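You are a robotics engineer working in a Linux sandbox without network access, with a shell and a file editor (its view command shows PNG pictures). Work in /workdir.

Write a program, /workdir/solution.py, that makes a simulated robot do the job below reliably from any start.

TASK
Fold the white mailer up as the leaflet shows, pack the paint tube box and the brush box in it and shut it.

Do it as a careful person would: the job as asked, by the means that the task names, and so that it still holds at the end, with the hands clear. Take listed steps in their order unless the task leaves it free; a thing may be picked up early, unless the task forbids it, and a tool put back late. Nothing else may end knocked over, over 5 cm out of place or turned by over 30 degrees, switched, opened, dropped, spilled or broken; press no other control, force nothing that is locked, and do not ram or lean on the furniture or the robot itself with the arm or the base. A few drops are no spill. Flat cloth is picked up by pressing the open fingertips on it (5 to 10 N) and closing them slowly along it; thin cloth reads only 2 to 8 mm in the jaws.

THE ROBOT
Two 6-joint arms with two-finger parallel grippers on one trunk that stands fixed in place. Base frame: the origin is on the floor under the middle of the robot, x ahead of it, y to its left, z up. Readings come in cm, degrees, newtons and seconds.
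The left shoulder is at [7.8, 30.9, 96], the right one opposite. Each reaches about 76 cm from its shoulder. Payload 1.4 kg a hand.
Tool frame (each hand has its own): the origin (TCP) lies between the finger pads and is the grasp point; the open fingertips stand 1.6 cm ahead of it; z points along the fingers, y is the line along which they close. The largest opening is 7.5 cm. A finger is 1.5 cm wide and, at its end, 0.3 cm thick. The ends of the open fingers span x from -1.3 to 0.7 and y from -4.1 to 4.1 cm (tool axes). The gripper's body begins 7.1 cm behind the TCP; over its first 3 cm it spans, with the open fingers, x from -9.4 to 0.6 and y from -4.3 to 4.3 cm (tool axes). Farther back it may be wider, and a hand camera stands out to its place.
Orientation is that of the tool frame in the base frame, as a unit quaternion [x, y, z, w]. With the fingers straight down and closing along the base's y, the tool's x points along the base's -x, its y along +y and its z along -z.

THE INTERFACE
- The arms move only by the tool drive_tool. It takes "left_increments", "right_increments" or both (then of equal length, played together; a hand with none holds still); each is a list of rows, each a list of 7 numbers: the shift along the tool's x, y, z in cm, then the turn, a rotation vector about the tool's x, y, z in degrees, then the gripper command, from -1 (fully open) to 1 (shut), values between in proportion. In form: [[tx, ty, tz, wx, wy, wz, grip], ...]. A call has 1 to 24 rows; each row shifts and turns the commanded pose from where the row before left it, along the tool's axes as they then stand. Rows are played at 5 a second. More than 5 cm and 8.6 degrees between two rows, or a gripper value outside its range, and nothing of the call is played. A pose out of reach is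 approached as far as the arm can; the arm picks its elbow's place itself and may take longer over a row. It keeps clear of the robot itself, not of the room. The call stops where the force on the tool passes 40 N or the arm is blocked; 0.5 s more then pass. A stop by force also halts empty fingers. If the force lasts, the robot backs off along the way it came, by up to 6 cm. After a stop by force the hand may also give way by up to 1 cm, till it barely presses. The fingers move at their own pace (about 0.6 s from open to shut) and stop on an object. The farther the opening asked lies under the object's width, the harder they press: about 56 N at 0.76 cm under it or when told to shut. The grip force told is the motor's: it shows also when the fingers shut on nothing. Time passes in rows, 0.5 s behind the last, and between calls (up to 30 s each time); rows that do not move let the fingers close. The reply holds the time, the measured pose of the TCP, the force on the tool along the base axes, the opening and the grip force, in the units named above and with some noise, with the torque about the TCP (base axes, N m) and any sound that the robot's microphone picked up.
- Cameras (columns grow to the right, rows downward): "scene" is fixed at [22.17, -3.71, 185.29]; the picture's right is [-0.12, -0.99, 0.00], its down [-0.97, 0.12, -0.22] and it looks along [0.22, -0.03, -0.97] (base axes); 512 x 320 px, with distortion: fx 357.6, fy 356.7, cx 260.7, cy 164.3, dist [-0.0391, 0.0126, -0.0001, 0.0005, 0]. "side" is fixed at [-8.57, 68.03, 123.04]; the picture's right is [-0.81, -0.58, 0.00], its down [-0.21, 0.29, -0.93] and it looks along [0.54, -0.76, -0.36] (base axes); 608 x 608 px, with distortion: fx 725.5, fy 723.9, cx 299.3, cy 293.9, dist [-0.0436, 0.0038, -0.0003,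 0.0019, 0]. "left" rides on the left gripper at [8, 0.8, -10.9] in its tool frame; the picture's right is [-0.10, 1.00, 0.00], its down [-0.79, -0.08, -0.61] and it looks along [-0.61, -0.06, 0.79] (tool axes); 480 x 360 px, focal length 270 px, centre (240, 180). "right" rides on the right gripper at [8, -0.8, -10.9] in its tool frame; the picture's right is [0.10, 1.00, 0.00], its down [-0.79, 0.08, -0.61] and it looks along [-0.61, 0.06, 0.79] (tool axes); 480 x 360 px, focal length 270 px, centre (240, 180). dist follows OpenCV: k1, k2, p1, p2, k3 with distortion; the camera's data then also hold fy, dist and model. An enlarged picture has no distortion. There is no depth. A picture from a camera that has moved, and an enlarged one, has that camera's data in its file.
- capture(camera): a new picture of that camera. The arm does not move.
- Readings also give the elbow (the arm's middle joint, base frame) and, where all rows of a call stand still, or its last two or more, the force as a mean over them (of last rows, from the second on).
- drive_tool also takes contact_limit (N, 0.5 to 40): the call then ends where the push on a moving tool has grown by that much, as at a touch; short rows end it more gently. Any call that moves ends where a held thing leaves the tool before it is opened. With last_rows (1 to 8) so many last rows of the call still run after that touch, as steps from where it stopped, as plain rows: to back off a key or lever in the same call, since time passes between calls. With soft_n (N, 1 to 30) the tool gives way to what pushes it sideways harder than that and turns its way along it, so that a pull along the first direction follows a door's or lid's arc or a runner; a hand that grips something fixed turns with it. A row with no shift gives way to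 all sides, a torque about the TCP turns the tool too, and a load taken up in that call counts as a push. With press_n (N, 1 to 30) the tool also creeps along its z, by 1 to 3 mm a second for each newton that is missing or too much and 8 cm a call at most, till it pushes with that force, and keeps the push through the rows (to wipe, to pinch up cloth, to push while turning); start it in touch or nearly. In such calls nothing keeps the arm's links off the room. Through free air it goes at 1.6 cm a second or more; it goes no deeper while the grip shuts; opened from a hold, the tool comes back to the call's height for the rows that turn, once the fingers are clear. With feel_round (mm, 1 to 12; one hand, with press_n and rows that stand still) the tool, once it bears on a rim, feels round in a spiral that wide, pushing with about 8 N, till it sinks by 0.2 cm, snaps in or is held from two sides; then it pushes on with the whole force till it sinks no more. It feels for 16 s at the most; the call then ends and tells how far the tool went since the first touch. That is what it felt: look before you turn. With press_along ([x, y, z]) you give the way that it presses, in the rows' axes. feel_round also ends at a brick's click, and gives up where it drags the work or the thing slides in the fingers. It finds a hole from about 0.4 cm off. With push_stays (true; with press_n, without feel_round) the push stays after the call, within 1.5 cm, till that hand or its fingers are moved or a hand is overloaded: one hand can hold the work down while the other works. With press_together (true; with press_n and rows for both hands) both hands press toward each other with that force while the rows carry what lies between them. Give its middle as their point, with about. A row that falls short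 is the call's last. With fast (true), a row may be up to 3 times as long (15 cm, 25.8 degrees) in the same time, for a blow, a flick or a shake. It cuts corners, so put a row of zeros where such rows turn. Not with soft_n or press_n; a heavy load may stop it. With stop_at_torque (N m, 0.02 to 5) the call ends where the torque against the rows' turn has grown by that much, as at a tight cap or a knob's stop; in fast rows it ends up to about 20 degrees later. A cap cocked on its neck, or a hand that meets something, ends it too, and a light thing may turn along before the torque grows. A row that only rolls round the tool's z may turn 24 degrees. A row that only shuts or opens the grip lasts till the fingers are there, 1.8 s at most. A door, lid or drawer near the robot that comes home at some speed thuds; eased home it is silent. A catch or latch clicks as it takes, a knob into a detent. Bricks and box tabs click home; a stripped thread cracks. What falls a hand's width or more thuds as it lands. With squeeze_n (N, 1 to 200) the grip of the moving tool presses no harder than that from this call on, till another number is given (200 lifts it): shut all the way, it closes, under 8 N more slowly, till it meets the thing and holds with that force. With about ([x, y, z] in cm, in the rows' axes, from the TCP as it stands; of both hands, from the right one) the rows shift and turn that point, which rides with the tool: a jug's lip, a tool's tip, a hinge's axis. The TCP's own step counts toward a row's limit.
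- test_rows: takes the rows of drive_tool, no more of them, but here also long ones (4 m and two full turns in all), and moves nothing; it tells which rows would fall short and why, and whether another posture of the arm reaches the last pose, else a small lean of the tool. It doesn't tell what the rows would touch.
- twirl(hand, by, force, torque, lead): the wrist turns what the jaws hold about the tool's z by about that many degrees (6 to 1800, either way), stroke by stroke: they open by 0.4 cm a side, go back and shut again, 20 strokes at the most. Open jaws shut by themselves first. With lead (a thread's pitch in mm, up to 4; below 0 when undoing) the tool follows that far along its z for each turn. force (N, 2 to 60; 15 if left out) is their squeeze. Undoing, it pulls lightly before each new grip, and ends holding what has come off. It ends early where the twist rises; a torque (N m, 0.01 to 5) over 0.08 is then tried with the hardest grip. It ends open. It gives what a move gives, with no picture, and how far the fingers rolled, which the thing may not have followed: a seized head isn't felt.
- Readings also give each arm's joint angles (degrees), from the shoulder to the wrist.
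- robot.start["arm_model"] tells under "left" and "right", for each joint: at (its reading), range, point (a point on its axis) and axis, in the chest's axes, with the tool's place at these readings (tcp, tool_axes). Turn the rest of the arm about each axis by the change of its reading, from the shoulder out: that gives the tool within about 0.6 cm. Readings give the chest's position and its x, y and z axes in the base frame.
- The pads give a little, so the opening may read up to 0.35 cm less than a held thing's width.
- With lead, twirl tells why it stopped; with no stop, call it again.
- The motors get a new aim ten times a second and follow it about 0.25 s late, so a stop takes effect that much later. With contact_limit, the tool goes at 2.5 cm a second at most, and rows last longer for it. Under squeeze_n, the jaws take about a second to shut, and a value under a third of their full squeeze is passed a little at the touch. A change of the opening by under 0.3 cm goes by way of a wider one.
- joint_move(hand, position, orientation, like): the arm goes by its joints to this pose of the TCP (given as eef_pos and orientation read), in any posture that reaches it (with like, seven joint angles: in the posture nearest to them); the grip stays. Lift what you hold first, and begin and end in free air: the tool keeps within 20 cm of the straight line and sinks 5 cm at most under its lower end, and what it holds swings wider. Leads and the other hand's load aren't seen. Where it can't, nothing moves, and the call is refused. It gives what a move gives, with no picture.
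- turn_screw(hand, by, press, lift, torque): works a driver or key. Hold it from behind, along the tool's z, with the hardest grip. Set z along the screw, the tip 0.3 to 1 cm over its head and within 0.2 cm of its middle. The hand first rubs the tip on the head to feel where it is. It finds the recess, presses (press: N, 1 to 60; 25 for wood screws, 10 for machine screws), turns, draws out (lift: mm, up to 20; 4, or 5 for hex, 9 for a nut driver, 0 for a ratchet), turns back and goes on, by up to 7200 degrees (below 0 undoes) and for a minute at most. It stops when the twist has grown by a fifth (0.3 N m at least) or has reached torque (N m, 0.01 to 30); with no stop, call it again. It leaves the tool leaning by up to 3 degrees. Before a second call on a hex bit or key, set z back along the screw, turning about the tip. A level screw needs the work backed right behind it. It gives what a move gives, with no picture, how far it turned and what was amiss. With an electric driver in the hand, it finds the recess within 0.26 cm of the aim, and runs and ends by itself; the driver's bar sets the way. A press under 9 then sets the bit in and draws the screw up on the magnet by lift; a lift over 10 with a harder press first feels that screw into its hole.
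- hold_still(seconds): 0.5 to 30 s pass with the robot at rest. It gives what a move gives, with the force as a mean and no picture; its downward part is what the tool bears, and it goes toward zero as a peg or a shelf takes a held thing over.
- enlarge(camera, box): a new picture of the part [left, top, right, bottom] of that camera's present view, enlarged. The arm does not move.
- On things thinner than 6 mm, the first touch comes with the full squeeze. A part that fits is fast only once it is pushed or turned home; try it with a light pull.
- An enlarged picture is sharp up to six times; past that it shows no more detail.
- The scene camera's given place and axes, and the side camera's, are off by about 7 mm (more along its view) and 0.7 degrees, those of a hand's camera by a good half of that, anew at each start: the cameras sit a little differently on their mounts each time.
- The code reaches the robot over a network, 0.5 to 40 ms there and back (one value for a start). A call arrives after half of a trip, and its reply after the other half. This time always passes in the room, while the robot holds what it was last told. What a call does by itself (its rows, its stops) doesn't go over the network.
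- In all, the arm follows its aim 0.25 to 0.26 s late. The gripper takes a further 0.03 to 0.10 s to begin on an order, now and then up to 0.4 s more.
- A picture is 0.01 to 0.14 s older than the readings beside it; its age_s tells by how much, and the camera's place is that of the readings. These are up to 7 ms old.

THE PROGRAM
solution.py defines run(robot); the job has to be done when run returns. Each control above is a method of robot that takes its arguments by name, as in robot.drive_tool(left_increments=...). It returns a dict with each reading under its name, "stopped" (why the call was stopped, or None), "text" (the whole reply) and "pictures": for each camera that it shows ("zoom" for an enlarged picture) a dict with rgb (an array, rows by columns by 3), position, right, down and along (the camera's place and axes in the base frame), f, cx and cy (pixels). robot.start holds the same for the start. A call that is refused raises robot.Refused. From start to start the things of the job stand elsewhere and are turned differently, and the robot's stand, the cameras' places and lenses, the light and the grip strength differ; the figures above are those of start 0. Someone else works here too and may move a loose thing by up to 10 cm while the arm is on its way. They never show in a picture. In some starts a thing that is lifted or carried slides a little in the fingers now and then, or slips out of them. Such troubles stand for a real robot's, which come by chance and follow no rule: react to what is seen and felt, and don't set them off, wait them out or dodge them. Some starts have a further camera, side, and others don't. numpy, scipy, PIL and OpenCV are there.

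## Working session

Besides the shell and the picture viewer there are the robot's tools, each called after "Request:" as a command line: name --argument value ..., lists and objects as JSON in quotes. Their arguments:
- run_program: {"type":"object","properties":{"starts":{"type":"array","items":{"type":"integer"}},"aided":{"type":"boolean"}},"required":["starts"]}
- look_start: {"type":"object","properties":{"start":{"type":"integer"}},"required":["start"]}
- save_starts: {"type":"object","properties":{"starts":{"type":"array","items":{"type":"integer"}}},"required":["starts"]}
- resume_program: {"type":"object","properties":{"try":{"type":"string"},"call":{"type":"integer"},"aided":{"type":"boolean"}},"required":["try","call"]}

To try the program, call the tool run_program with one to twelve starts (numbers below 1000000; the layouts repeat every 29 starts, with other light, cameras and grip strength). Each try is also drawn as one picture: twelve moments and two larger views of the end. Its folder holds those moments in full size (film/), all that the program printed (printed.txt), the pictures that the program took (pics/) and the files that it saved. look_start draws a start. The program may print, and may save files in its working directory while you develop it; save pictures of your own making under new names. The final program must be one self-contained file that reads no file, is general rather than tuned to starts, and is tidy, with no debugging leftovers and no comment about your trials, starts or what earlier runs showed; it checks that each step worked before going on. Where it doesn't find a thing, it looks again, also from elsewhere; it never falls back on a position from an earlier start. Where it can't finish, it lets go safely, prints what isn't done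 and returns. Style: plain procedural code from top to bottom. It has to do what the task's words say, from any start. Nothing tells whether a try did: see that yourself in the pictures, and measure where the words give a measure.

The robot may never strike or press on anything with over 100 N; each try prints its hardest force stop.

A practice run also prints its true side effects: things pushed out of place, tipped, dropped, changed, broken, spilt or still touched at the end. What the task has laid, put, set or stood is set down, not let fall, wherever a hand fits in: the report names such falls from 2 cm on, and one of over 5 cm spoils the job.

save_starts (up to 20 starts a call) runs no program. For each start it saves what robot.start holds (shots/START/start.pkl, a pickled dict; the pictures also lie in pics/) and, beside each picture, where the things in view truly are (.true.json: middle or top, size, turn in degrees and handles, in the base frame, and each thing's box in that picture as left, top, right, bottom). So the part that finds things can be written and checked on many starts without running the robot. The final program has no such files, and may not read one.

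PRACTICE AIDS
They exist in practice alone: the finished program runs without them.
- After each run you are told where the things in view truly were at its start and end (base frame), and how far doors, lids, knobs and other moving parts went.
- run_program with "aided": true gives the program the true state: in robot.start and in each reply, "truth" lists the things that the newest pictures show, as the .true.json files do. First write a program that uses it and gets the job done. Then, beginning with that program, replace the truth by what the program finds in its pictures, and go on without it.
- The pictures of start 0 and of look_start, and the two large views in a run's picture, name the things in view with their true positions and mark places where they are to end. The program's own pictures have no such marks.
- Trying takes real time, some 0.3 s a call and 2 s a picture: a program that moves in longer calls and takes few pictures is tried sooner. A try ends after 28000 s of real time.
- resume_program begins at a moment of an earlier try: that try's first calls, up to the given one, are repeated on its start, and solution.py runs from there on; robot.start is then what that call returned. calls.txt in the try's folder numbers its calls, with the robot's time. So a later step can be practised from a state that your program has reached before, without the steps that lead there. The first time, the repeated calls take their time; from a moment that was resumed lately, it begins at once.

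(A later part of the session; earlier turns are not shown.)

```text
truly, at the start (base frame, cm): white mailer middle [45.8, -4.6, 74.1], turned -67.0 degrees; paint tube box middle [63.4, -13.4, 76.0], turned -169.0 degrees; white mailer inside top [46.1, -4.4, 74.3], turned -67.0 degrees; brush box middle [42.8, 20.2, 75.5], turned -27.0 degrees; white mailer left inner wall middle [39.3, 10.4, 74.1], turned to -0.0 degrees (shut 90.0, open 0.0); white mailer left wall top middle [40.4, 7.9, 74.1], turned to -0.0 degrees (shut 90.0, open 0.0); white mailer left front ear middle [35.7, 1.8, 74.1], turned to -0.0 degrees (shut 90.0, open 0.0); white mailer left outer wall middle [41.5, 5.4, 74.1], turned to -0.0 degrees (shut 90.0, open 0.0); white mailer left back ear middle [48.0, 7.1, 74.1], turned to 0.0 degrees (shut 90.0, open 0.0); white mailer front wall middle [39.5, -7.3, 74.1], turned to 0.0 degrees (shut 90.0, open 0.0); white mailer left lid wing middle [54.7, 9.0, 74.1], turned to 0.0 degrees (shut 90.0, open 0.0); white mailer back wall middle [52.1, -1.8, 74.1], turned to -0.0 degrees (shut 90.0, open 0.0); white mailer lid middle [58.2, 0.8, 74.1], turned to -0.0 degrees (shut 90.0, open 0.0); white mailer right front ear middle [43.5, -16.3, 74.1], turned to -0.0 degrees (shut 90.0, open 0.0); white mailer right outer wall middle [50.0, -14.5, 74.1], turned to -0.0 degrees (shut 90.0, open 0.0); white mailer right back ear middle [55.8, -11.0, 74.1], turned to 0.0 degrees (shut 90.0, open 0.0)
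truly, at the end (base frame, cm): white mailer middle [40.2, 6.1, 74.1], turned -94.0 degrees; paint tube box middle [39.0, 6.1, 76.3], turned -96.0 degrees; white mailer inside top [40.6, 6.1, 74.3], turned -94.0 degrees; brush box middle [42.2, 5.8, 75.8], turned -95.0 degrees; white mailer right wall top middle [39.6, -1.9, 79.1], turned to 83.6 degrees (shut 90.0, open 0.0); white mailer left wall top middle [40.8, 14.1, 79.1], turned to 85.6 degrees (shut 90.0, open 0.0); white mailer right outer wall middle [39.5, -2.2, 76.6], turned to 89.4 degrees (shut 90.0, open 0.0); white mailer left outer wall middle [40.8, 14.5, 76.6], turned to 89.4 degrees (shut 90.0, open 0.0); white mailer right lid wing middle [39.8, -0.9, 77.1], turned to 94.3 degrees (shut 90.0, open 0.0); white mailer right inner wall middle [39.6, -1.5, 76.8], turned to 95.5 degrees (shut 90.0, open 0.0); white mailer right front ear middle [37.0, -1.7, 76.4], turned to 89.3 degrees (shut 90.0, open 0.0); white mailer left lid wing middle [40.9, 13.2, 77.1], turned to 94.3 degrees (shut 90.0, open 0.0); white mailer left inner wall middle [40.8, 13.7, 76.7], turned to 93.5 degrees (shut 90.0, open 0.0); white mailer left back ear middle [43.3, 13.9, 76.4], turned to 89.3 degrees (shut 90.0, open 0.0); white mailer left front ear middle [38.3, 14.3, 76.4], turned to 89.3 degrees (shut 90.0, open 0.0); white mailer right back ear middle [42.1, -2.1, 76.4], turned to 89.3 degrees (shut 90.0, open 0.0)
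truly, parts that move: white mailer left inner wall turns from 90 (shut) to 0 (open) degrees: -0 at the start, -0 to 110.8 on the way, 93.5 at the end; white mailer left wall top turns from 90 (shut) to 0 (open) degrees: -0 at the start, -0 to 94.2 on the way, 85.6 at the end; white mailer left front ear turns from 90 (shut) to 0 (open) degrees: -0 at the start, -7.7 to 172.1 on the way, 89.3 at the end; white mailer left outer wall turns from 90 (shut) to 0 (open) degrees: -0 at the start, -0.7 to 90.7 on the way, 89.4 at the end; white mailer left back ear turns from 90 (shut) to 0 (open) degrees: 0 at the start, -10.6 to 172.1 on the way, 89.3 at the end; white mailer front wall turns from 90 (shut) to 0 (open) degrees: 0 at the start, 0 to 145.4 on the way, 89.8 at the end; white mailer left lid wing turns from 90 (shut) to 0 (open) degrees: 0 at the start, -0.9 to 172 on the way, 94.3 at the end; white mailer back wall turns from 90 (shut) to 0 (open) degrees: -0 at the start, -0.3 to 141.3 on the way, 90.7 at the end
The mailer is folded, packed and shut.

start 94: the program ran to its end; ended at 476 s after 337 calls; force stops 0; side effects: none; picture: runs/075_start94/film.png
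truly, at the start (base frame, cm): white mailer middle [28.4, 5.0, 74.1], turned -108.0 degrees; paint tube box middle [43.0, -14.7, 76.0], turned -134.0 degrees; white mailer inside top [28.8, 4.9, 74.3], turned -108.0 degrees; brush box middle [42.1, 26.5, 75.5], turned -48.0 degrees; white mailer left inner wall middle [33.5, 20.5, 74.1], turned to -0.0 degrees (shut 90.0, open 0.0); white mailer left wall top middle [32.7, 17.9, 74.1], turned to -0.0 degrees (shut 90.0, open 0.0); white mailer right back ear middle [31.7, -6.5, 74.1], turned to 0.0 degrees (shut 90.0, open 0.0); white mailer left outer wall middle [31.8, 15.2, 74.1], turned to -0.0 degrees (shut 90.0, open 0.0); white mailer right lid wing middle [38.5, -7.7, 74.1], turned to 0.0 degrees (shut 90.0, open 0.0); white mailer right wall top middle [24.1, -7.9, 74.1], turned to -0.0 degrees (shut 90.0, open 0.0); white mailer right outer wall middle [25.0, -5.3, 74.1], turned to -0.0 degrees (shut 90.0, open 0.0); white mailer left back ear middle [37.8, 12.2, 74.1], turned to 0.0 degrees (shut 90.0, open 0.0); white mailer right inner wall middle [23.3, -10.5, 74.1], turned to 0.0 degrees (shut 90.0, open 0.0); white mailer left front ear middle [25.1, 16.4, 74.1], turned to -0.0 degrees (shut 90.0, open 0.0); white mailer back wall middle [34.9, 2.8, 74.1], turned to -0.0 degrees (shut 90.0, open 0.0); white mailer lid middle [41.3, 0.7, 74.1], turned to -0.0 degrees (shut 90.0, open 0.0)
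truly, at the end (base frame, cm): white mailer middle [41.1, 8.2, 74.2], turned -94.0 degrees; paint tube box middle [40.5, 12.8, 78.5], turned -73.0 degrees; white mailer inside top [41.5, 8.2, 74.3], turned -94.0 degrees; brush box middle [43.1, 8.9, 75.8], turned -91.0 degrees; white mailer left lid wing middle [44.9, 15.0, 83.4], turned to 93.9 degrees (shut 90.0, open 0.0); white mailer left wall top middle [41.7, 16.2, 79.0], turned to 95.1 degrees (shut 90.0, open 0.0); white mailer tuck flap middle [44.5, 7.9, 88.6], turned to 62.0 degrees (shut 90.0, open 0.0); white mailer left front ear middle [39.0, 16.4, 76.6], turned to 89.3 degrees (shut 90.0, open 0.0); white mailer left outer wall middle [41.7, 16.5, 76.6], turned to 89.4 degrees (shut 90.0, open 0.0); white mailer left inner wall middle [41.7, 15.8, 76.6], turned to 84.0 degrees (shut 90.0, open 0.0); white mailer left back ear middle [44.4, 16.0, 76.6], turned to 89.2 degrees (shut 90.0, open 0.0); white mailer lid middle [46.1, 7.8, 83.3], turned to 2.4 degrees (shut 90.0, open 0.0); white mailer front wall middle [36.6, 8.5, 76.6], turned to 86.4 degrees (shut 90.0, open 0.0); white mailer back wall middle [45.7, 7.8, 76.6], turned to 85.0 degrees (shut 90.0, open 0.0); white mailer right lid wing middle [43.8, 0.6, 83.4], turned to 84.0 degrees (shut 90.0, open 0.0); white mailer right wall top middle [40.5, 0.2, 79.1], turned to 82.6 degrees (shut 90.0, open 0.0)
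truly, parts that move: white mailer left inner wall turns from 90 (shut) to 0 (open) degrees: -0 at the start, -0 to 110.1 on the way, 84 at the end; white mailer left wall top turns from 90 (shut) to 0 (open) degrees: -0 at the start, -0 to 97 on the way, 95.1 at the end; white mailer right back ear turns from 90 (shut) to 0 (open) degrees: 0 at the start, -11.9 to 172 on the way, 89.3 at the end; white mailer left outer wall turns from 90 (shut) to 0 (open) degrees: -0 at the start, -2.1 to 90.6 on the way, 89.4 at the end; white mailer right lid wing turns from 90 (shut) to 0 (open) degrees: 0 at the start, -1 to 172 on the way, 84 at the end; white mailer right wall top turns from 90 (shut) to 0 (open) degrees: -0 at the start, -0 to 96 on the way, 82.6 at the end; white mailer right outer wall turns from 90 (shut) to 0 (open) degrees: -0 at the start, -0 to 90.6 on the way, 89.4 at the end; white mailer left back ear turns from 90 (shut) to 0 (open) degrees: 0 at the start, -11.9 to 172.1 on the way, 89.2 at the end
9 calibrate:9 TEXT ["right hand out of reach, approached as far as the arm can: row 9 (row
Stopped: the mailer is not to be seen as it should be. Not done: fold the tuck flap, shut the lid

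start 95: the program ran to its end; ended at 528 s after 339 calls; force stops 0; side effects: none; picture: runs/075_start95/film.png
truly, at the start (base frame, cm): white mailer middle [31.9, -2.1, 74.1], turned -110.0 degrees; paint tube box middle [48.9, -19.6, 76.0], turned -148.0 degrees; white mailer inside top [32.2, -2.2, 74.3], turned -110.0 degrees; brush box middle [49.1, 18.2, 75.5], turned -14.0 degrees; white mailer right inner wall middle [26.4, -17.4, 74.1], turned to 0.0 degrees (shut 90.0, open 0.0); top sink unit drawer middle [54.7, 78.1, 78.7], slid to 0.0 (shut 0.0, open 47.5); white mailer right wall top middle [27.3, -14.9, 74.1], turned to -0.0 degrees (shut 90.0, open 0.0); white mailer right back ear middle [34.9, -13.6, 74.1], turned to 0.0 degrees (shut 90.0, open 0.0); white mailer right outer wall middle [28.3, -12.3, 74.1], turned to -0.0 degrees (shut 90.0, open 0.0); white mailer right lid wing middle [41.7, -15.0, 74.1], turned to 0.0 degrees (shut 90.0, open 0.0); white mailer left inner wall middle [37.3, 13.3, 74.1], turned to -0.0 degrees (shut 90.0, open 0.0); white mailer right front ear middle [22.3, -9.1, 74.1], turned to -0.0 degrees (shut 90.0, open 0.0)
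truly, at the end (base frame, cm): white mailer middle [40.8, 6.9, 74.1], turned -95.0 degrees; paint tube box middle [39.0, 7.2, 76.3], turned -95.0 degrees; white mailer inside top [41.2, 6.8, 74.3], turned -95.0 degrees; brush box middle [42.3, 7.0, 75.8], turned -96.0 degrees; white mailer right wall top middle [40.0, -1.1, 79.1], turned to 83.0 degrees (shut 90.0, open 0.0); white mailer left wall top middle [41.5, 14.9, 79.1], turned to 79.9 degrees (shut 90.0, open 0.0); white mailer right outer wall middle [40.0, -1.4, 76.6], turned to 89.4 degrees (shut 90.0, open 0.0); white mailer right lid wing middle [40.3, -0.2, 77.1], turned to 93.5 degrees (shut 90.0, open 0.0); white mailer right inner wall middle [40.0, -0.7, 76.8], turned to 96.1 degrees (shut 90.0, open 0.0); white mailer right front ear middle [37.5, -0.8, 76.5], turned to 89.3 degrees (shut 90.0, open 0.0); white mailer left outer wall middle [41.6, 15.2, 76.6], turned to 89.5 degrees (shut 90.0, open 0.0); white mailer left lid wing middle [41.6, 14.0, 77.1], turned to 92.8 degrees (shut 90.0, open 0.0); white mailer left inner wall middle [41.5, 14.5, 76.8], turned to 99.1 degrees (shut 90.0, open 0.0); white mailer left front ear middle [39.0, 15.1, 76.5], turned to 89.3 degrees (shut 90.0, open 0.0); white mailer right back ear middle [42.5, -1.3, 76.4], turned to 89.3 degrees (shut 90.0, open 0.0); white mailer left back ear middle [44.0, 14.6, 76.4], turned to 89.3 degrees (shut 90.0, open 0.0)
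truly, parts that move: white mailer right inner wall turns from 90 (shut) to 0 (open) degrees: 0 at the start, 0 to 113.1 on the way, 96.1 at the end; top sink unit drawer slides from 0 (shut) to 475 (open) mm: 0 at the start, 0 to 0 on the way, 0 at the end; white mailer right wall top turns from 90 (shut) to 0 (open) degrees: -0 at the start, -0 to 96.1 on the way, 83 at the end; white mailer right back ear turns from 90 (shut) to 0 (open) degrees: 0 at the start, -1.1 to 172 on the way, 89.3 at the end; white mailer right outer wall turns from 90 (shut) to 0 (open) degrees: -0 at the start, -0 to 90.4 on the way, 89.4 at the end; white mailer right lid wing turns from 90 (shut) to 0 (open) degrees: 0 at the start, -2.9 to 172 on the way, 93.5 at the end; white mailer left inner wall turns from 90 (shut) to 0 (open) degrees: -0 at the start, -0 to 109 on the way, 99.1 at the end; white mailer right front ear turns from 90 (shut) to 0 (open) degrees: -0 at the start, -13.4 to 172 on the way, 89.3 at the end
The mailer is folded, packed and shut.

start 96: the program ran to its end; ended at 529 s after 337 calls; force stops 0; side effects: none; picture: runs/075_start96/film.png
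truly, at the start (base frame, cm): white mailer middle [42.7, 1.8, 74.1], turned -82.0 degrees; paint tube box middle [52.6, -16.9, 76.0], turned -124.0 degrees; white mailer inside top [43.1, 1.9, 74.3], turned -82.0 degrees; brush box middle [59.4, 22.3, 75.5], turned -30.0 degrees; white mailer left inner wall middle [40.4, 18.0, 74.1], turned to -0.0 degrees (shut 90.0, open 0.0); white mailer left wall top middle [40.8, 15.3, 74.1], turned to -0.0 degrees (shut 90.0, open 0.0); white mailer left front ear middle [34.7, 10.7, 74.1], turned to -0.0 degrees (shut 90.0, open 0.0); white mailer left outer wall middle [41.2, 12.5, 74.1], turned to -0.0 degrees (shut 90.0, open 0.0); white mailer right inner wall middle [45.0, -14.3, 74.1], turned to 0.0 degrees (shut 90.0, open 0.0)
truly, at the end (base frame, cm): white mailer middle [39.9, 6.0, 74.1], turned -95.0 degrees; paint tube box middle [38.6, 6.1, 76.3], turned -94.0 degrees; white mailer inside top [40.3, 6.0, 74.3], turned -95.0 degrees; brush box middle [41.6, 5.9, 75.8], turned -95.0 degrees; white mailer right wall top middle [39.2, -2.0, 79.1], turned to 85.8 degrees (shut 90.0, open 0.0); white mailer left wall top middle [40.5, 14.0, 79.1], turned to 86.7 degrees (shut 90.0, open 0.0); white mailer right outer wall middle [39.2, -2.3, 76.6], turned to 89.4 degrees (shut 90.0, open 0.0); white mailer left outer wall middle [40.5, 14.4, 76.6], turned to 89.4 degrees (shut 90.0, open 0.0); white mailer left lid wing middle [40.6, 13.1, 77.1], turned to 94.2 degrees (shut 90.0, open 0.0); white mailer right lid wing middle [39.5, -1.0, 77.1], turned to 93.7 degrees (shut 90.0, open 0.0); white mailer right front ear middle [36.6, -1.7, 76.5], turned to 89.3 degrees (shut 90.0, open 0.0); white mailer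 right inner wall middle [39.3, -1.6, 76.7], turned to 93.3 degrees (shut 90.0, open 0.0); white mailer left inner wall middle [40.5, 13.7, 76.7], turned to 92.4 degrees (shut 90.0, open 0.0); white mailer left front ear middle [37.9, 14.2, 76.5], turned to 89.3 degrees (shut 90.0, open 0.0); white mailer left back ear middle [43.0, 13.8, 76.4], turned to 89.3 degrees (shut 90.0, open 0.0); white mailer right back ear middle [41.7, -2.1, 76.4], turned to 89.3 degrees (shut 90.0, open 0.0)
truly, parts that move: white mailer left inner wall turns from 90 (shut) to 0 (open) degrees: -0 at the start, -0 to 111 on the way, 92.4 at the end; white mailer left wall top turns from 90 (shut) to 0 (open) degrees: -0 at the start, -0 to 96.2 on the way, 86.7 at the end; white mailer left front ear turns from 90 (shut) to 0 (open) degrees: -0 at the start, -1 to 172.1 on the way, 89.3 at the end; white mailer left outer wall turns from 90 (shut) to 0 (open) degrees: -0 at the start, -2.7 to 90.7 on the way, 89.4 at the end; white mailer right inner wall turns from 90 (shut) to 0 (open) degrees: 0 at the start, 0 to 112.6 on the way, 93.3 at the end; white mailer right front ear turns from 90 (shut) to 0 (open) degrees: -0 at the start, -14.1 to 172 on the way, 89.3 at the end; white mailer right wall top turns from 90 (shut) to 0 (open) degrees: -0 at the start, -0 to 95.8 on the way, 85.8 at the end; white mailer right outer wall turns from 90 (shut) to 0 (open) degrees: -0 at the start, -0 to 90.4 on the way, 89.4 at the end
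The mailer is folded, packed and shut.

start 97: the program ran to its end; ended at 549 s after 349 calls; force stops 0; side effects: none; picture: runs/075_start97/film.png
truly, at the start (base frame, cm): white mailer middle [37.7, -2.8, 74.1], turned -89.0 degrees; paint tube box middle [50.1, -22.7, 76.0], turned -153.0 degrees; white mailer inside top [38.1, -2.8, 74.3], turned -89.0 degrees; brush box middle [56.2, 17.6, 75.5], turned -46.0 degrees; white mailer right inner wall middle [37.9, -19.1, 74.1], turned to 0.0 degrees (shut 90.0, open 0.0); white mailer right wall top middle [37.8, -16.4, 74.1], turned to -0.0 degrees (shut 90.0, open 0.0); white mailer right front ear middle [31.1, -12.7, 74.1], turned to -0.0 degrees (shut 90.0, open 0.0); white mailer right outer wall middle [37.8, -13.6, 74.1], turned to -0.0 degrees (shut 90.0, open 0.0); white mailer left inner wall middle [37.6, 13.5, 74.1], turned to -0.0 degrees (shut 90.0, open 0.0); measuring jug middle [67.0, 65.0, 98.2], turned 100.0 degrees
truly, at the end (base frame, cm): white mailer middle [39.8, 8.0, 74.1], turned -91.0 degrees; paint tube box middle [38.3, 7.6, 76.3], turned -91.0 degrees; white mailer inside top [40.2, 8.0, 74.3], turned -91.0 degrees; white mailer right wall top middle [39.6, 0.0, 79.1], turned to 79.4 degrees (shut 90.0, open 0.0); white mailer left wall top middle [39.9, 16.0, 79.1], turned to 85.7 degrees (shut 90.0, open 0.0); white mailer right outer wall middle [39.6, -0.3, 76.6], turned to 89.5 degrees (shut 90.0, open 0.0); white mailer right lid wing middle [39.8, 0.9, 77.1], turned to 91.9 degrees (shut 90.0, open 0.0); white mailer right inner wall middle [39.6, 0.4, 76.8], turned to 99.6 degrees (shut 90.0, open 0.0); white mailer left outer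 wall middle [40.0, 16.4, 76.6], turned to 89.4 degrees (shut 90.0, open 0.0); white mailer right front ear middle [37.1, 0.1, 76.5], turned to 89.3 degrees (shut 90.0, open 0.0); white mailer left lid wing middle [40.1, 15.2, 77.1], turned to 91.2 degrees (shut 90.0, open 0.0); white mailer left inner wall middle [39.9, 15.7, 76.7], turned to 93.4 degrees (shut 90.0, open 0.0); white mailer left back ear middle [42.4, 16.0, 76.4], turned to 89.3 degrees (shut 90.0, open 0.0); white mailer left front ear middle [37.4, 16.1, 76.5], turned to 89.5 degrees (shut 90.0, open 0.0); white mailer right back ear middle [42.1, 0.0, 76.4], turned to 89.3 degrees (shut 90.0, open 0.0); white mailer lid middle [39.8, 8.0, 78.8], turned to 92.1 degrees (shut 90.0, open 0.0)
truly, parts that move: white mailer right inner wall turns from 90 (shut) to 0 (open) degrees: 0 at the start, 0 to 112 on the way, 99.6 at the end; white mailer right wall top turns from 90 (shut) to 0 (open) degrees: -0 at the start, -0 to 98 on the way, 79.4 at the end; white mailer right front ear turns from 90 (shut) to 0 (open) degrees: -0 at the start, -1.1 to 172.1 on the way, 89.3 at the end; white mailer right outer wall turns from 90 (shut) to 0 (open) degrees: -0 at the start, -3.2 to 90.6 on the way, 89.5 at the end; white mailer left inner wall turns from 90 (shut) to 0 (open) degrees: -0 at the start, -0 to 113.6 on the way, 93.4 at the end; white mailer left wall top turns from 90 (shut) to 0 (open) degrees: -0 at the start, -0 to 95.3 on the way, 85.7 at the end; white mailer left front ear turns from 90 (shut) to 0 (open) degrees: -0 at the start, -13 to 172 on the way, 89.5 at the end; white mailer left outer wall turns from 90 (shut) to 0 (open) degrees: -0 at the start, -0 to 90.4 on the way,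 89.4 at the end
The mailer is folded, packed and shut.

start 103: the program ran to its end; ended at 545 s after 344 calls; force stops 0; side effects: none; picture: runs/075_start103/film.png
truly, at the start (base frame, cm): white mailer middle [46.7, 13.9, 74.1], turned -108.0 degrees; paint tube box middle [63.0, -9.7, 76.0], turned -144.0 degrees; white mailer inside top [47.1, 13.8, 74.3], turned -108.0 degrees; brush box middle [63.8, 34.2, 75.5], turned 6.0 degrees; white mailer left front ear middle [43.4, 25.3, 74.1], turned to -0.0 degrees (shut 90.0, open 0.0); white mailer front wall middle [40.2, 16.0, 74.1], turned to 0.0 degrees (shut 90.0, open 0.0); white mailer left outer wall middle [50.1, 24.1, 74.1], turned to -0.0 degrees (shut 90.0, open 0.0); white mailer right front ear middle [37.3, 6.6, 74.1], turned to -0.0 degrees (shut 90.0, open 0.0); white mailer left wall top middle [50.9, 26.8, 74.1], turned to -0.0 degrees (shut 90.0, open 0.0); white mailer left inner wall middle [51.8, 29.4, 74.1], turned to -0.0 degrees (shut 90.0, open 0.0); white mailer right outer wall middle [43.3, 3.6, 74.1], turned to -0.0 degrees (shut 90.0, open 0.0); white mailer left back ear middle [56.1, 21.2, 74.1], turned to 0.0 degrees (shut 90.0, open 0.0); white mailer back wall middle [53.2, 11.7, 74.1], turned to -0.0 degrees (shut 90.0, open 0.0); white mailer right wall top middle [42.5, 1.0, 74.1], turned to -0.0 degrees (shut 90.0, open 0.0); white mailer right inner wall middle [41.6, -1.6, 74.1], turned to 0.0 degrees (shut 90.0, open 0.0); white mailer right back ear middle [50.0, 2.4, 74.1], turned to 0.0 degrees (shut 90.0, open 0.0)
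truly, at the end (base frame, cm): white mailer middle [39.6, 6.6, 74.1], turned -96.0 degrees; paint tube box middle [38.3, 6.8, 76.3], turned -96.0 degrees; white mailer inside top [40.0, 6.6, 74.3], turned -96.0 degrees; brush box middle [41.5, 6.4, 75.8], turned -96.0 degrees; white mailer right wall top middle [38.8, -1.4, 79.1], turned to 80.6 degrees (shut 90.0, open 0.0); white mailer left wall top middle [40.4, 14.6, 79.1], turned to 84.8 degrees (shut 90.0, open 0.0); white mailer right outer wall middle [38.8, -1.7, 76.6], turned to 89.5 degrees (shut 90.0, open 0.0); white mailer right lid wing middle [39.0, -0.5, 77.1], turned to 93.9 degrees (shut 90.0, open 0.0); white mailer right inner wall middle [38.8, -1.0, 76.8], turned to 98.4 degrees (shut 90.0, open 0.0); white mailer right front ear middle [36.2, -1.1, 76.5], turned to 89.3 degrees (shut 90.0, open 0.0); white mailer left outer wall middle [40.4, 14.9, 76.6], turned to 89.4 degrees (shut 90.0, open 0.0); white mailer left lid wing middle [40.4, 13.6, 77.1], turned to 93.5 degrees (shut 90.0, open 0.0); white mailer left inner wall middle [40.4, 14.2, 76.7], turned to 94.3 degrees (shut 90.0, open 0.0); white mailer left front ear middle [37.8, 14.8, 76.5], turned to 89.4 degrees (shut 90.0, open 0.0); white mailer right back ear middle [41.3, -1.6, 76.4], turned to 89.3 degrees (shut 90.0, open 0.0); white mailer left back ear middle [42.9, 14.3, 76.4], turned to 89.3 degrees (shut 90.0, open 0.0)
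truly, parts that move: white mailer left front ear turns from 90 (shut) to 0 (open) degrees: -0 at the start, -11.8 to 172 on the way, 89.4 at the end; white mailer front wall turns from 90 (shut) to 0 (open) degrees: 0 at the start, 0 to 142.2 on the way, 89.2 at the end; white mailer left outer wall turns from 90 (shut) to 0 (open) degrees: -0 at the start, -0 to 90.6 on the way, 89.4 at the end; white mailer right front ear turns from 90 (shut) to 0 (open) degrees: -0 at the start, -0.9 to 172 on the way, 89.3 at the end; white mailer left wall top turns from 90 (shut) to 0 (open) degrees: -0 at the start, -0 to 95 on the way, 84.8 at the end; white mailer left inner wall turns from 90 (shut) to 0 (open) degrees: -0 at the start, -0 to 112.3 on the way, 94.3 at the end; white mailer right outer wall turns from 90 (shut) to 0 (open) degrees: -0 at the start, -1.4 to 90.7 on the way, 89.5 at the end; white mailer left back ear turns from 90 (shut) to 0 (open) degrees: 0 at the start, -10.4 to 172 on the way, 89.3 at the end
125 FLAP MISSED fold_ear:9
The mailer is folded, packed and shut.
```

```bash
cd /workdir && cp -r fin bak/fin075 && ls runs | tail -14 && cat runs/075_start94/log.txt | tail -60
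```

```text
074_start76
074_start89
075_start103
075_start60
075_start76
075_start87
075_start88
075_start91
075_start92
075_start93
075_start94
075_start95
075_start96
075_start97
98 retake_lid:11 sc 216/0 moved [-0.3 -0.2] e [-0.3 -0.2] -0.2 back 84(84) lid 1(1) | back=84 @38.5 9.0 y10 t0
== crease_back at call 100, t=156
108 take_front:16 sc 159/0 moved [-0.6  0.4] e [-0.4 -0.1] -0.7 front 40(41) back 85(84) | back=84 front=41 lid=3 @38.0 9.3 y10 t0
== take_front at call 108, t=171
121 crease_front:19 sc 139/4 moved [0.2 0. ] e [-0.4 -0.1] -0.9 front 87(85) back 87(88) | back=88 front=85 @38.2 9.3 y11 t0
== crease_front at call 121, t=194
133 fold_ear:11 sc 164/3 moved [0.  0.1] e [-0.3 -0.3] -0.8 Rfe 95(93) front 82(85) back 87(88) | back=88 front=85 Rfe=93 @38.2 9.6 y11 t0
145 fold_ear:11 sc 176/4 moved [-0.2  0.1] e [-0.3 -0.2] -0.3 Rbe 93(93) front 87(85) back 85(86) | back=86 front=85 Rbe=93 Rfe=93 @38.0 9.7 y10 t0
== fold_ears at call 145, t=232
152 fold_side:15 sc 154/3 moved [-0.7  0.9] e [-0.3 -0.1] -0.8 front 83(85) back 84(84) | back=84 front=85 lid=3 Rbe=93 Rfe=93 Rin=5 Rout=8 Rtop=5 @37.3 10.5 y12 t0
158 roll_side:20 TEXT ['heard: click']
== fold_side at call 159, t=254
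166 change_hands:8 sc 145/0 moved [-0.1  0. ] e [-0.4 -0.2] -0.1 front 86(86) back 86(85) | back=85 front=86 Lin=9 Ltop=4 Rbe=89 Rfe=89 Rin=99 Rout=90 Rtop=82 @37.3 10.6 y12 t1
171 change_hands:16 sc 124/3 moved [-0.4 -0.2] e [-0.5 -0.2] -1.0 | back=85 front=86 Lin=9 Ltop=4 Rbe=89 Rfe=89 Rin=99 Rout=90 Rtop=82 @40.6 -9.0 y-9 t1
== change_hands at call 171, t=267
184 fold_ear:11 sc 113/0 moved [ 0.4 -0.2] e [-0.6 -0.1] -0.6 Lfe 92(93) front 87(86) back 84(85) | back=85 front=86 Lfe=93 Lin=9 Ltop=4 Rbe=89 Rfe=89 Rin=98 Rout=90 Rtop=82 @41.0 -9.3 y-10 t1
196 fold_ear:11 sc 136/0 moved [-0.2  0. ] e [-0.5 -0.1] -0.3 Lbe 92(94) front 85(?) back 84(85) | back=85 Lbe=94 Lin=8 Ltop=2 Rbe=89 Rfe=89 Rin=98 Rout=90 Rtop=82 @40.8 -9.3 y-9 t1
== fold_ears at call 196, t=306
203 fold_side:15 sc 119/0 moved [-0.3 -0.4] e [-0.6 -0.1] -1.3 front 85(86) back 84(85) | back=85 front=86 Lfe=93 Lin=11 Lout=3 Ltop=6 Rbe=89 Rfe=89 Rin=98 Rout=90 Rtop=82 @40.5 -9.7 y-8 t2
209 roll_side:20 TEXT ['heard: click']
== fold_side at call 210, t=328
218 free_tray:11 sc 119/0 moved [-0.8 -0.5] e [-0.4 -0.1] -0.3 | back=85 Lbe=89 Lfe=89 Lin=99 Lout=89 Ltop=80 Rout=89 Rtop=83 @39.6 -0.4 y1 t0
220 sight_item:9 item l left (array([50.1, 39.3]), 0, True) ([50.6, 39.0, 75.5], 0.0, 90)
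227 pack:5 sc 61/0 moved [ 0.  -0.1] e [-0.4 -0.3] -0.3 | back=85 front=86 Lbe=89 Lfe=89 Lin=99 Lout=89 Ltop=80 Rtop=83 @39.6 -0.4 y1 t0
in hand [-0.1 -0.4  0.6] [array([-0.1, -0.1,  0.6])]
235 set_in_tray:9 sc 155/0 moved [-0.   0.1] e [-0.4 -0.2] -0.4 | Lbe=89 Lfe=89 Lin=99 Lout=89 Ltop=80 Rbe=89 Rfe=89 Rin=96 Rout=89 Rtop=83 @39.6 -0.4 y1 t0
in tray True [('paint tube box', array([ 10.5, -34.9,   2. ]), 90), ('brush box', array([ 2.3, -0.1,  1.8]), 90)]
placed l [ 1.9 -0.4  1.8] True [array([ 1.9, -0.3,  1.7])]
245 set_in_tray:9 sc 157/0 moved [ 0.1 -0. ] e [-0.4 -0.1] -0.4 | Lbe=89 Lfe=89 Lin=99 Lout=89 Ltop=80 Rbe=89 Rfe=89 Rin=96 Rout=89 Rtop=83 @39.7 -0.5 y1 t0
in tray True [('paint tube box', array([ 10.5, -34.9,   2. ]), 90), ('brush box', array([1.9, 0.4, 1.8]), 90)]
placed l [1.6 0.3 1.8] True [array([1.5, 0.3, 1.7])]
247 sight_item:9 item r right (array([ 49.3, -36.1]), 1, True) ([50.1, -35.4, 76.0], -178.0, 90)
254 pack:5 sc 141/0 moved [-0.  0.] e [-0.5 -0.1] -0.6 | back=85 front=86 Lin=99 Ltop=80 Rfe=89 Rin=96 Rout=89 Rtop=83 @39.7 -0.5 y1 t0
in hand [-0.1  0.8 -0.4] [array([0.5, 0.2, 0.5])]
262 set_in_tray:9 sc 214/0 moved [ 0.  -0.1] e [-0.4 -0.2] -0.4 | Lbe=89 Lfe=89 Lin=99 Lout=89 Ltop=80 Rbe=89 Rfe=89 Rin=96 Rout=89 Rtop=83 @39.7 -0.5 y1 t0
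in tray True [('paint tube box', array([-0.9,  0.2,  2.3]), 90), ('brush box', array([1.9, 0.5, 1.8]), 90)]
placed r [-1.1 -0.   2.3] True [array([-1.3,  0. ,  2.2])]
== pack_items at call 262, t=388
266 fold_wings:8 sc 267/0 moved [-0.  0.] e [-0.5 -0.2] 0.1 lid 1(-0) back 84(?) | Lbe=89 Lin=99 Ltop=80 Rbe=89 Rfe=89 Rin=96 Rout=89 Rtop=83 @39.7 -0.5 y1 t0
272 fold_wings:18 sc 214/0 moved [-0.1 -0. ] e [-0.4 -0.2] -0.4 lid 1(0) back 85(85) Rwing 2(1) | back=85 front=86 Lbe=89 Lin=99 Lout=89 Ltop=80 Rbe=89 Rtop=83 @39.6 -0.5 y1 t0
286 fold_wings:22 sc 171/0 moved [-0.3  0.2] e [-0.4 -0.2] -0.9 Rwing 95(94) lid 4(2) | back=85 Lbe=89 Lin=99 Lout=89 Ltop=80 Rbe=89 Rout=89 Rtop=83 Rwing=94 @39.3 -0.3 y0 t2
292 fold_wings:8 sc 296/0 moved [-0.1  0.1] e [-0.4 -0.2] -0.7 lid 0(1) back 86(?) | Lbe=89 Lfe=89 Lin=99 Lout=89 Ltop=80 Rbe=89 Rin=96 Rtop=83 Rwing=94 @39.2 -0.2 y-1 t0
298 fold_wings:18 sc 239/0 moved [-0.1 -0.1] e [-0.5 -0.2] -0.3 lid 0(0) back 85(85) Lwing -1(1) | back=85 front=86 Lbe=89 Ltop=80 Rbe=89 Rin=96 Rout=89 Rtop=83 Rwing=94 @39.2 -0.3 y-1 t0
311 fold_wings:22 sc 219/0 moved [-0.4 -0.2] e [-0.4 -0.2] -0.4 Lwing 100(94) lid 1(-0) | back=86 Lbe=89 Lout=89 Ltop=80 Lwing=94 Rbe=89 Rin=96 Rout=89 Rtop=83 Rwing=94 @38.7 -0.5 y1 t0
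== fold_wings at call 314, t=450
318 fold_tuck:3 sc 216/0 moved [ 0.1 -0.1] e [-0.3 -0.2] -0.5 lid 0(0) back 85(86) Lwing 98(94) Rwing 96(94) | back=86 front=86 Lbe=89 Lfe=89 Lin=99 Lout=89 Ltop=80 Lwing=94 Rtop=83 Rwing=94 @40.9 7.1 y-6 t0
Traceback (most recent call last):
  File "solution.py", line 1942, in g
    try: f()
         ~^^
  File "solution.py", line 1715, in fold_tuck
    measure('lid', 'back', guesses=[{'back': a} for a in (90, 81)])
    ~~~~~~~^^^^^^^^^^^^^^^^^^^^^^^^^^^^^^^^^^^^^^^^^^^^^^^^^^^^^^^^
  File "solution.py", line 1918, in measure
    before=S['box']; r=_measure(*free,**k); o,R=S['box']; t=_tbox(); T=_tang()
                       ~~~~~~~~^^^^^^^^^^^
  File "solution.py", line 890, in measure
    raise RuntimeError('the mailer is not to be seen as it should be')
RuntimeError: the mailer is not to be seen as it should be
```

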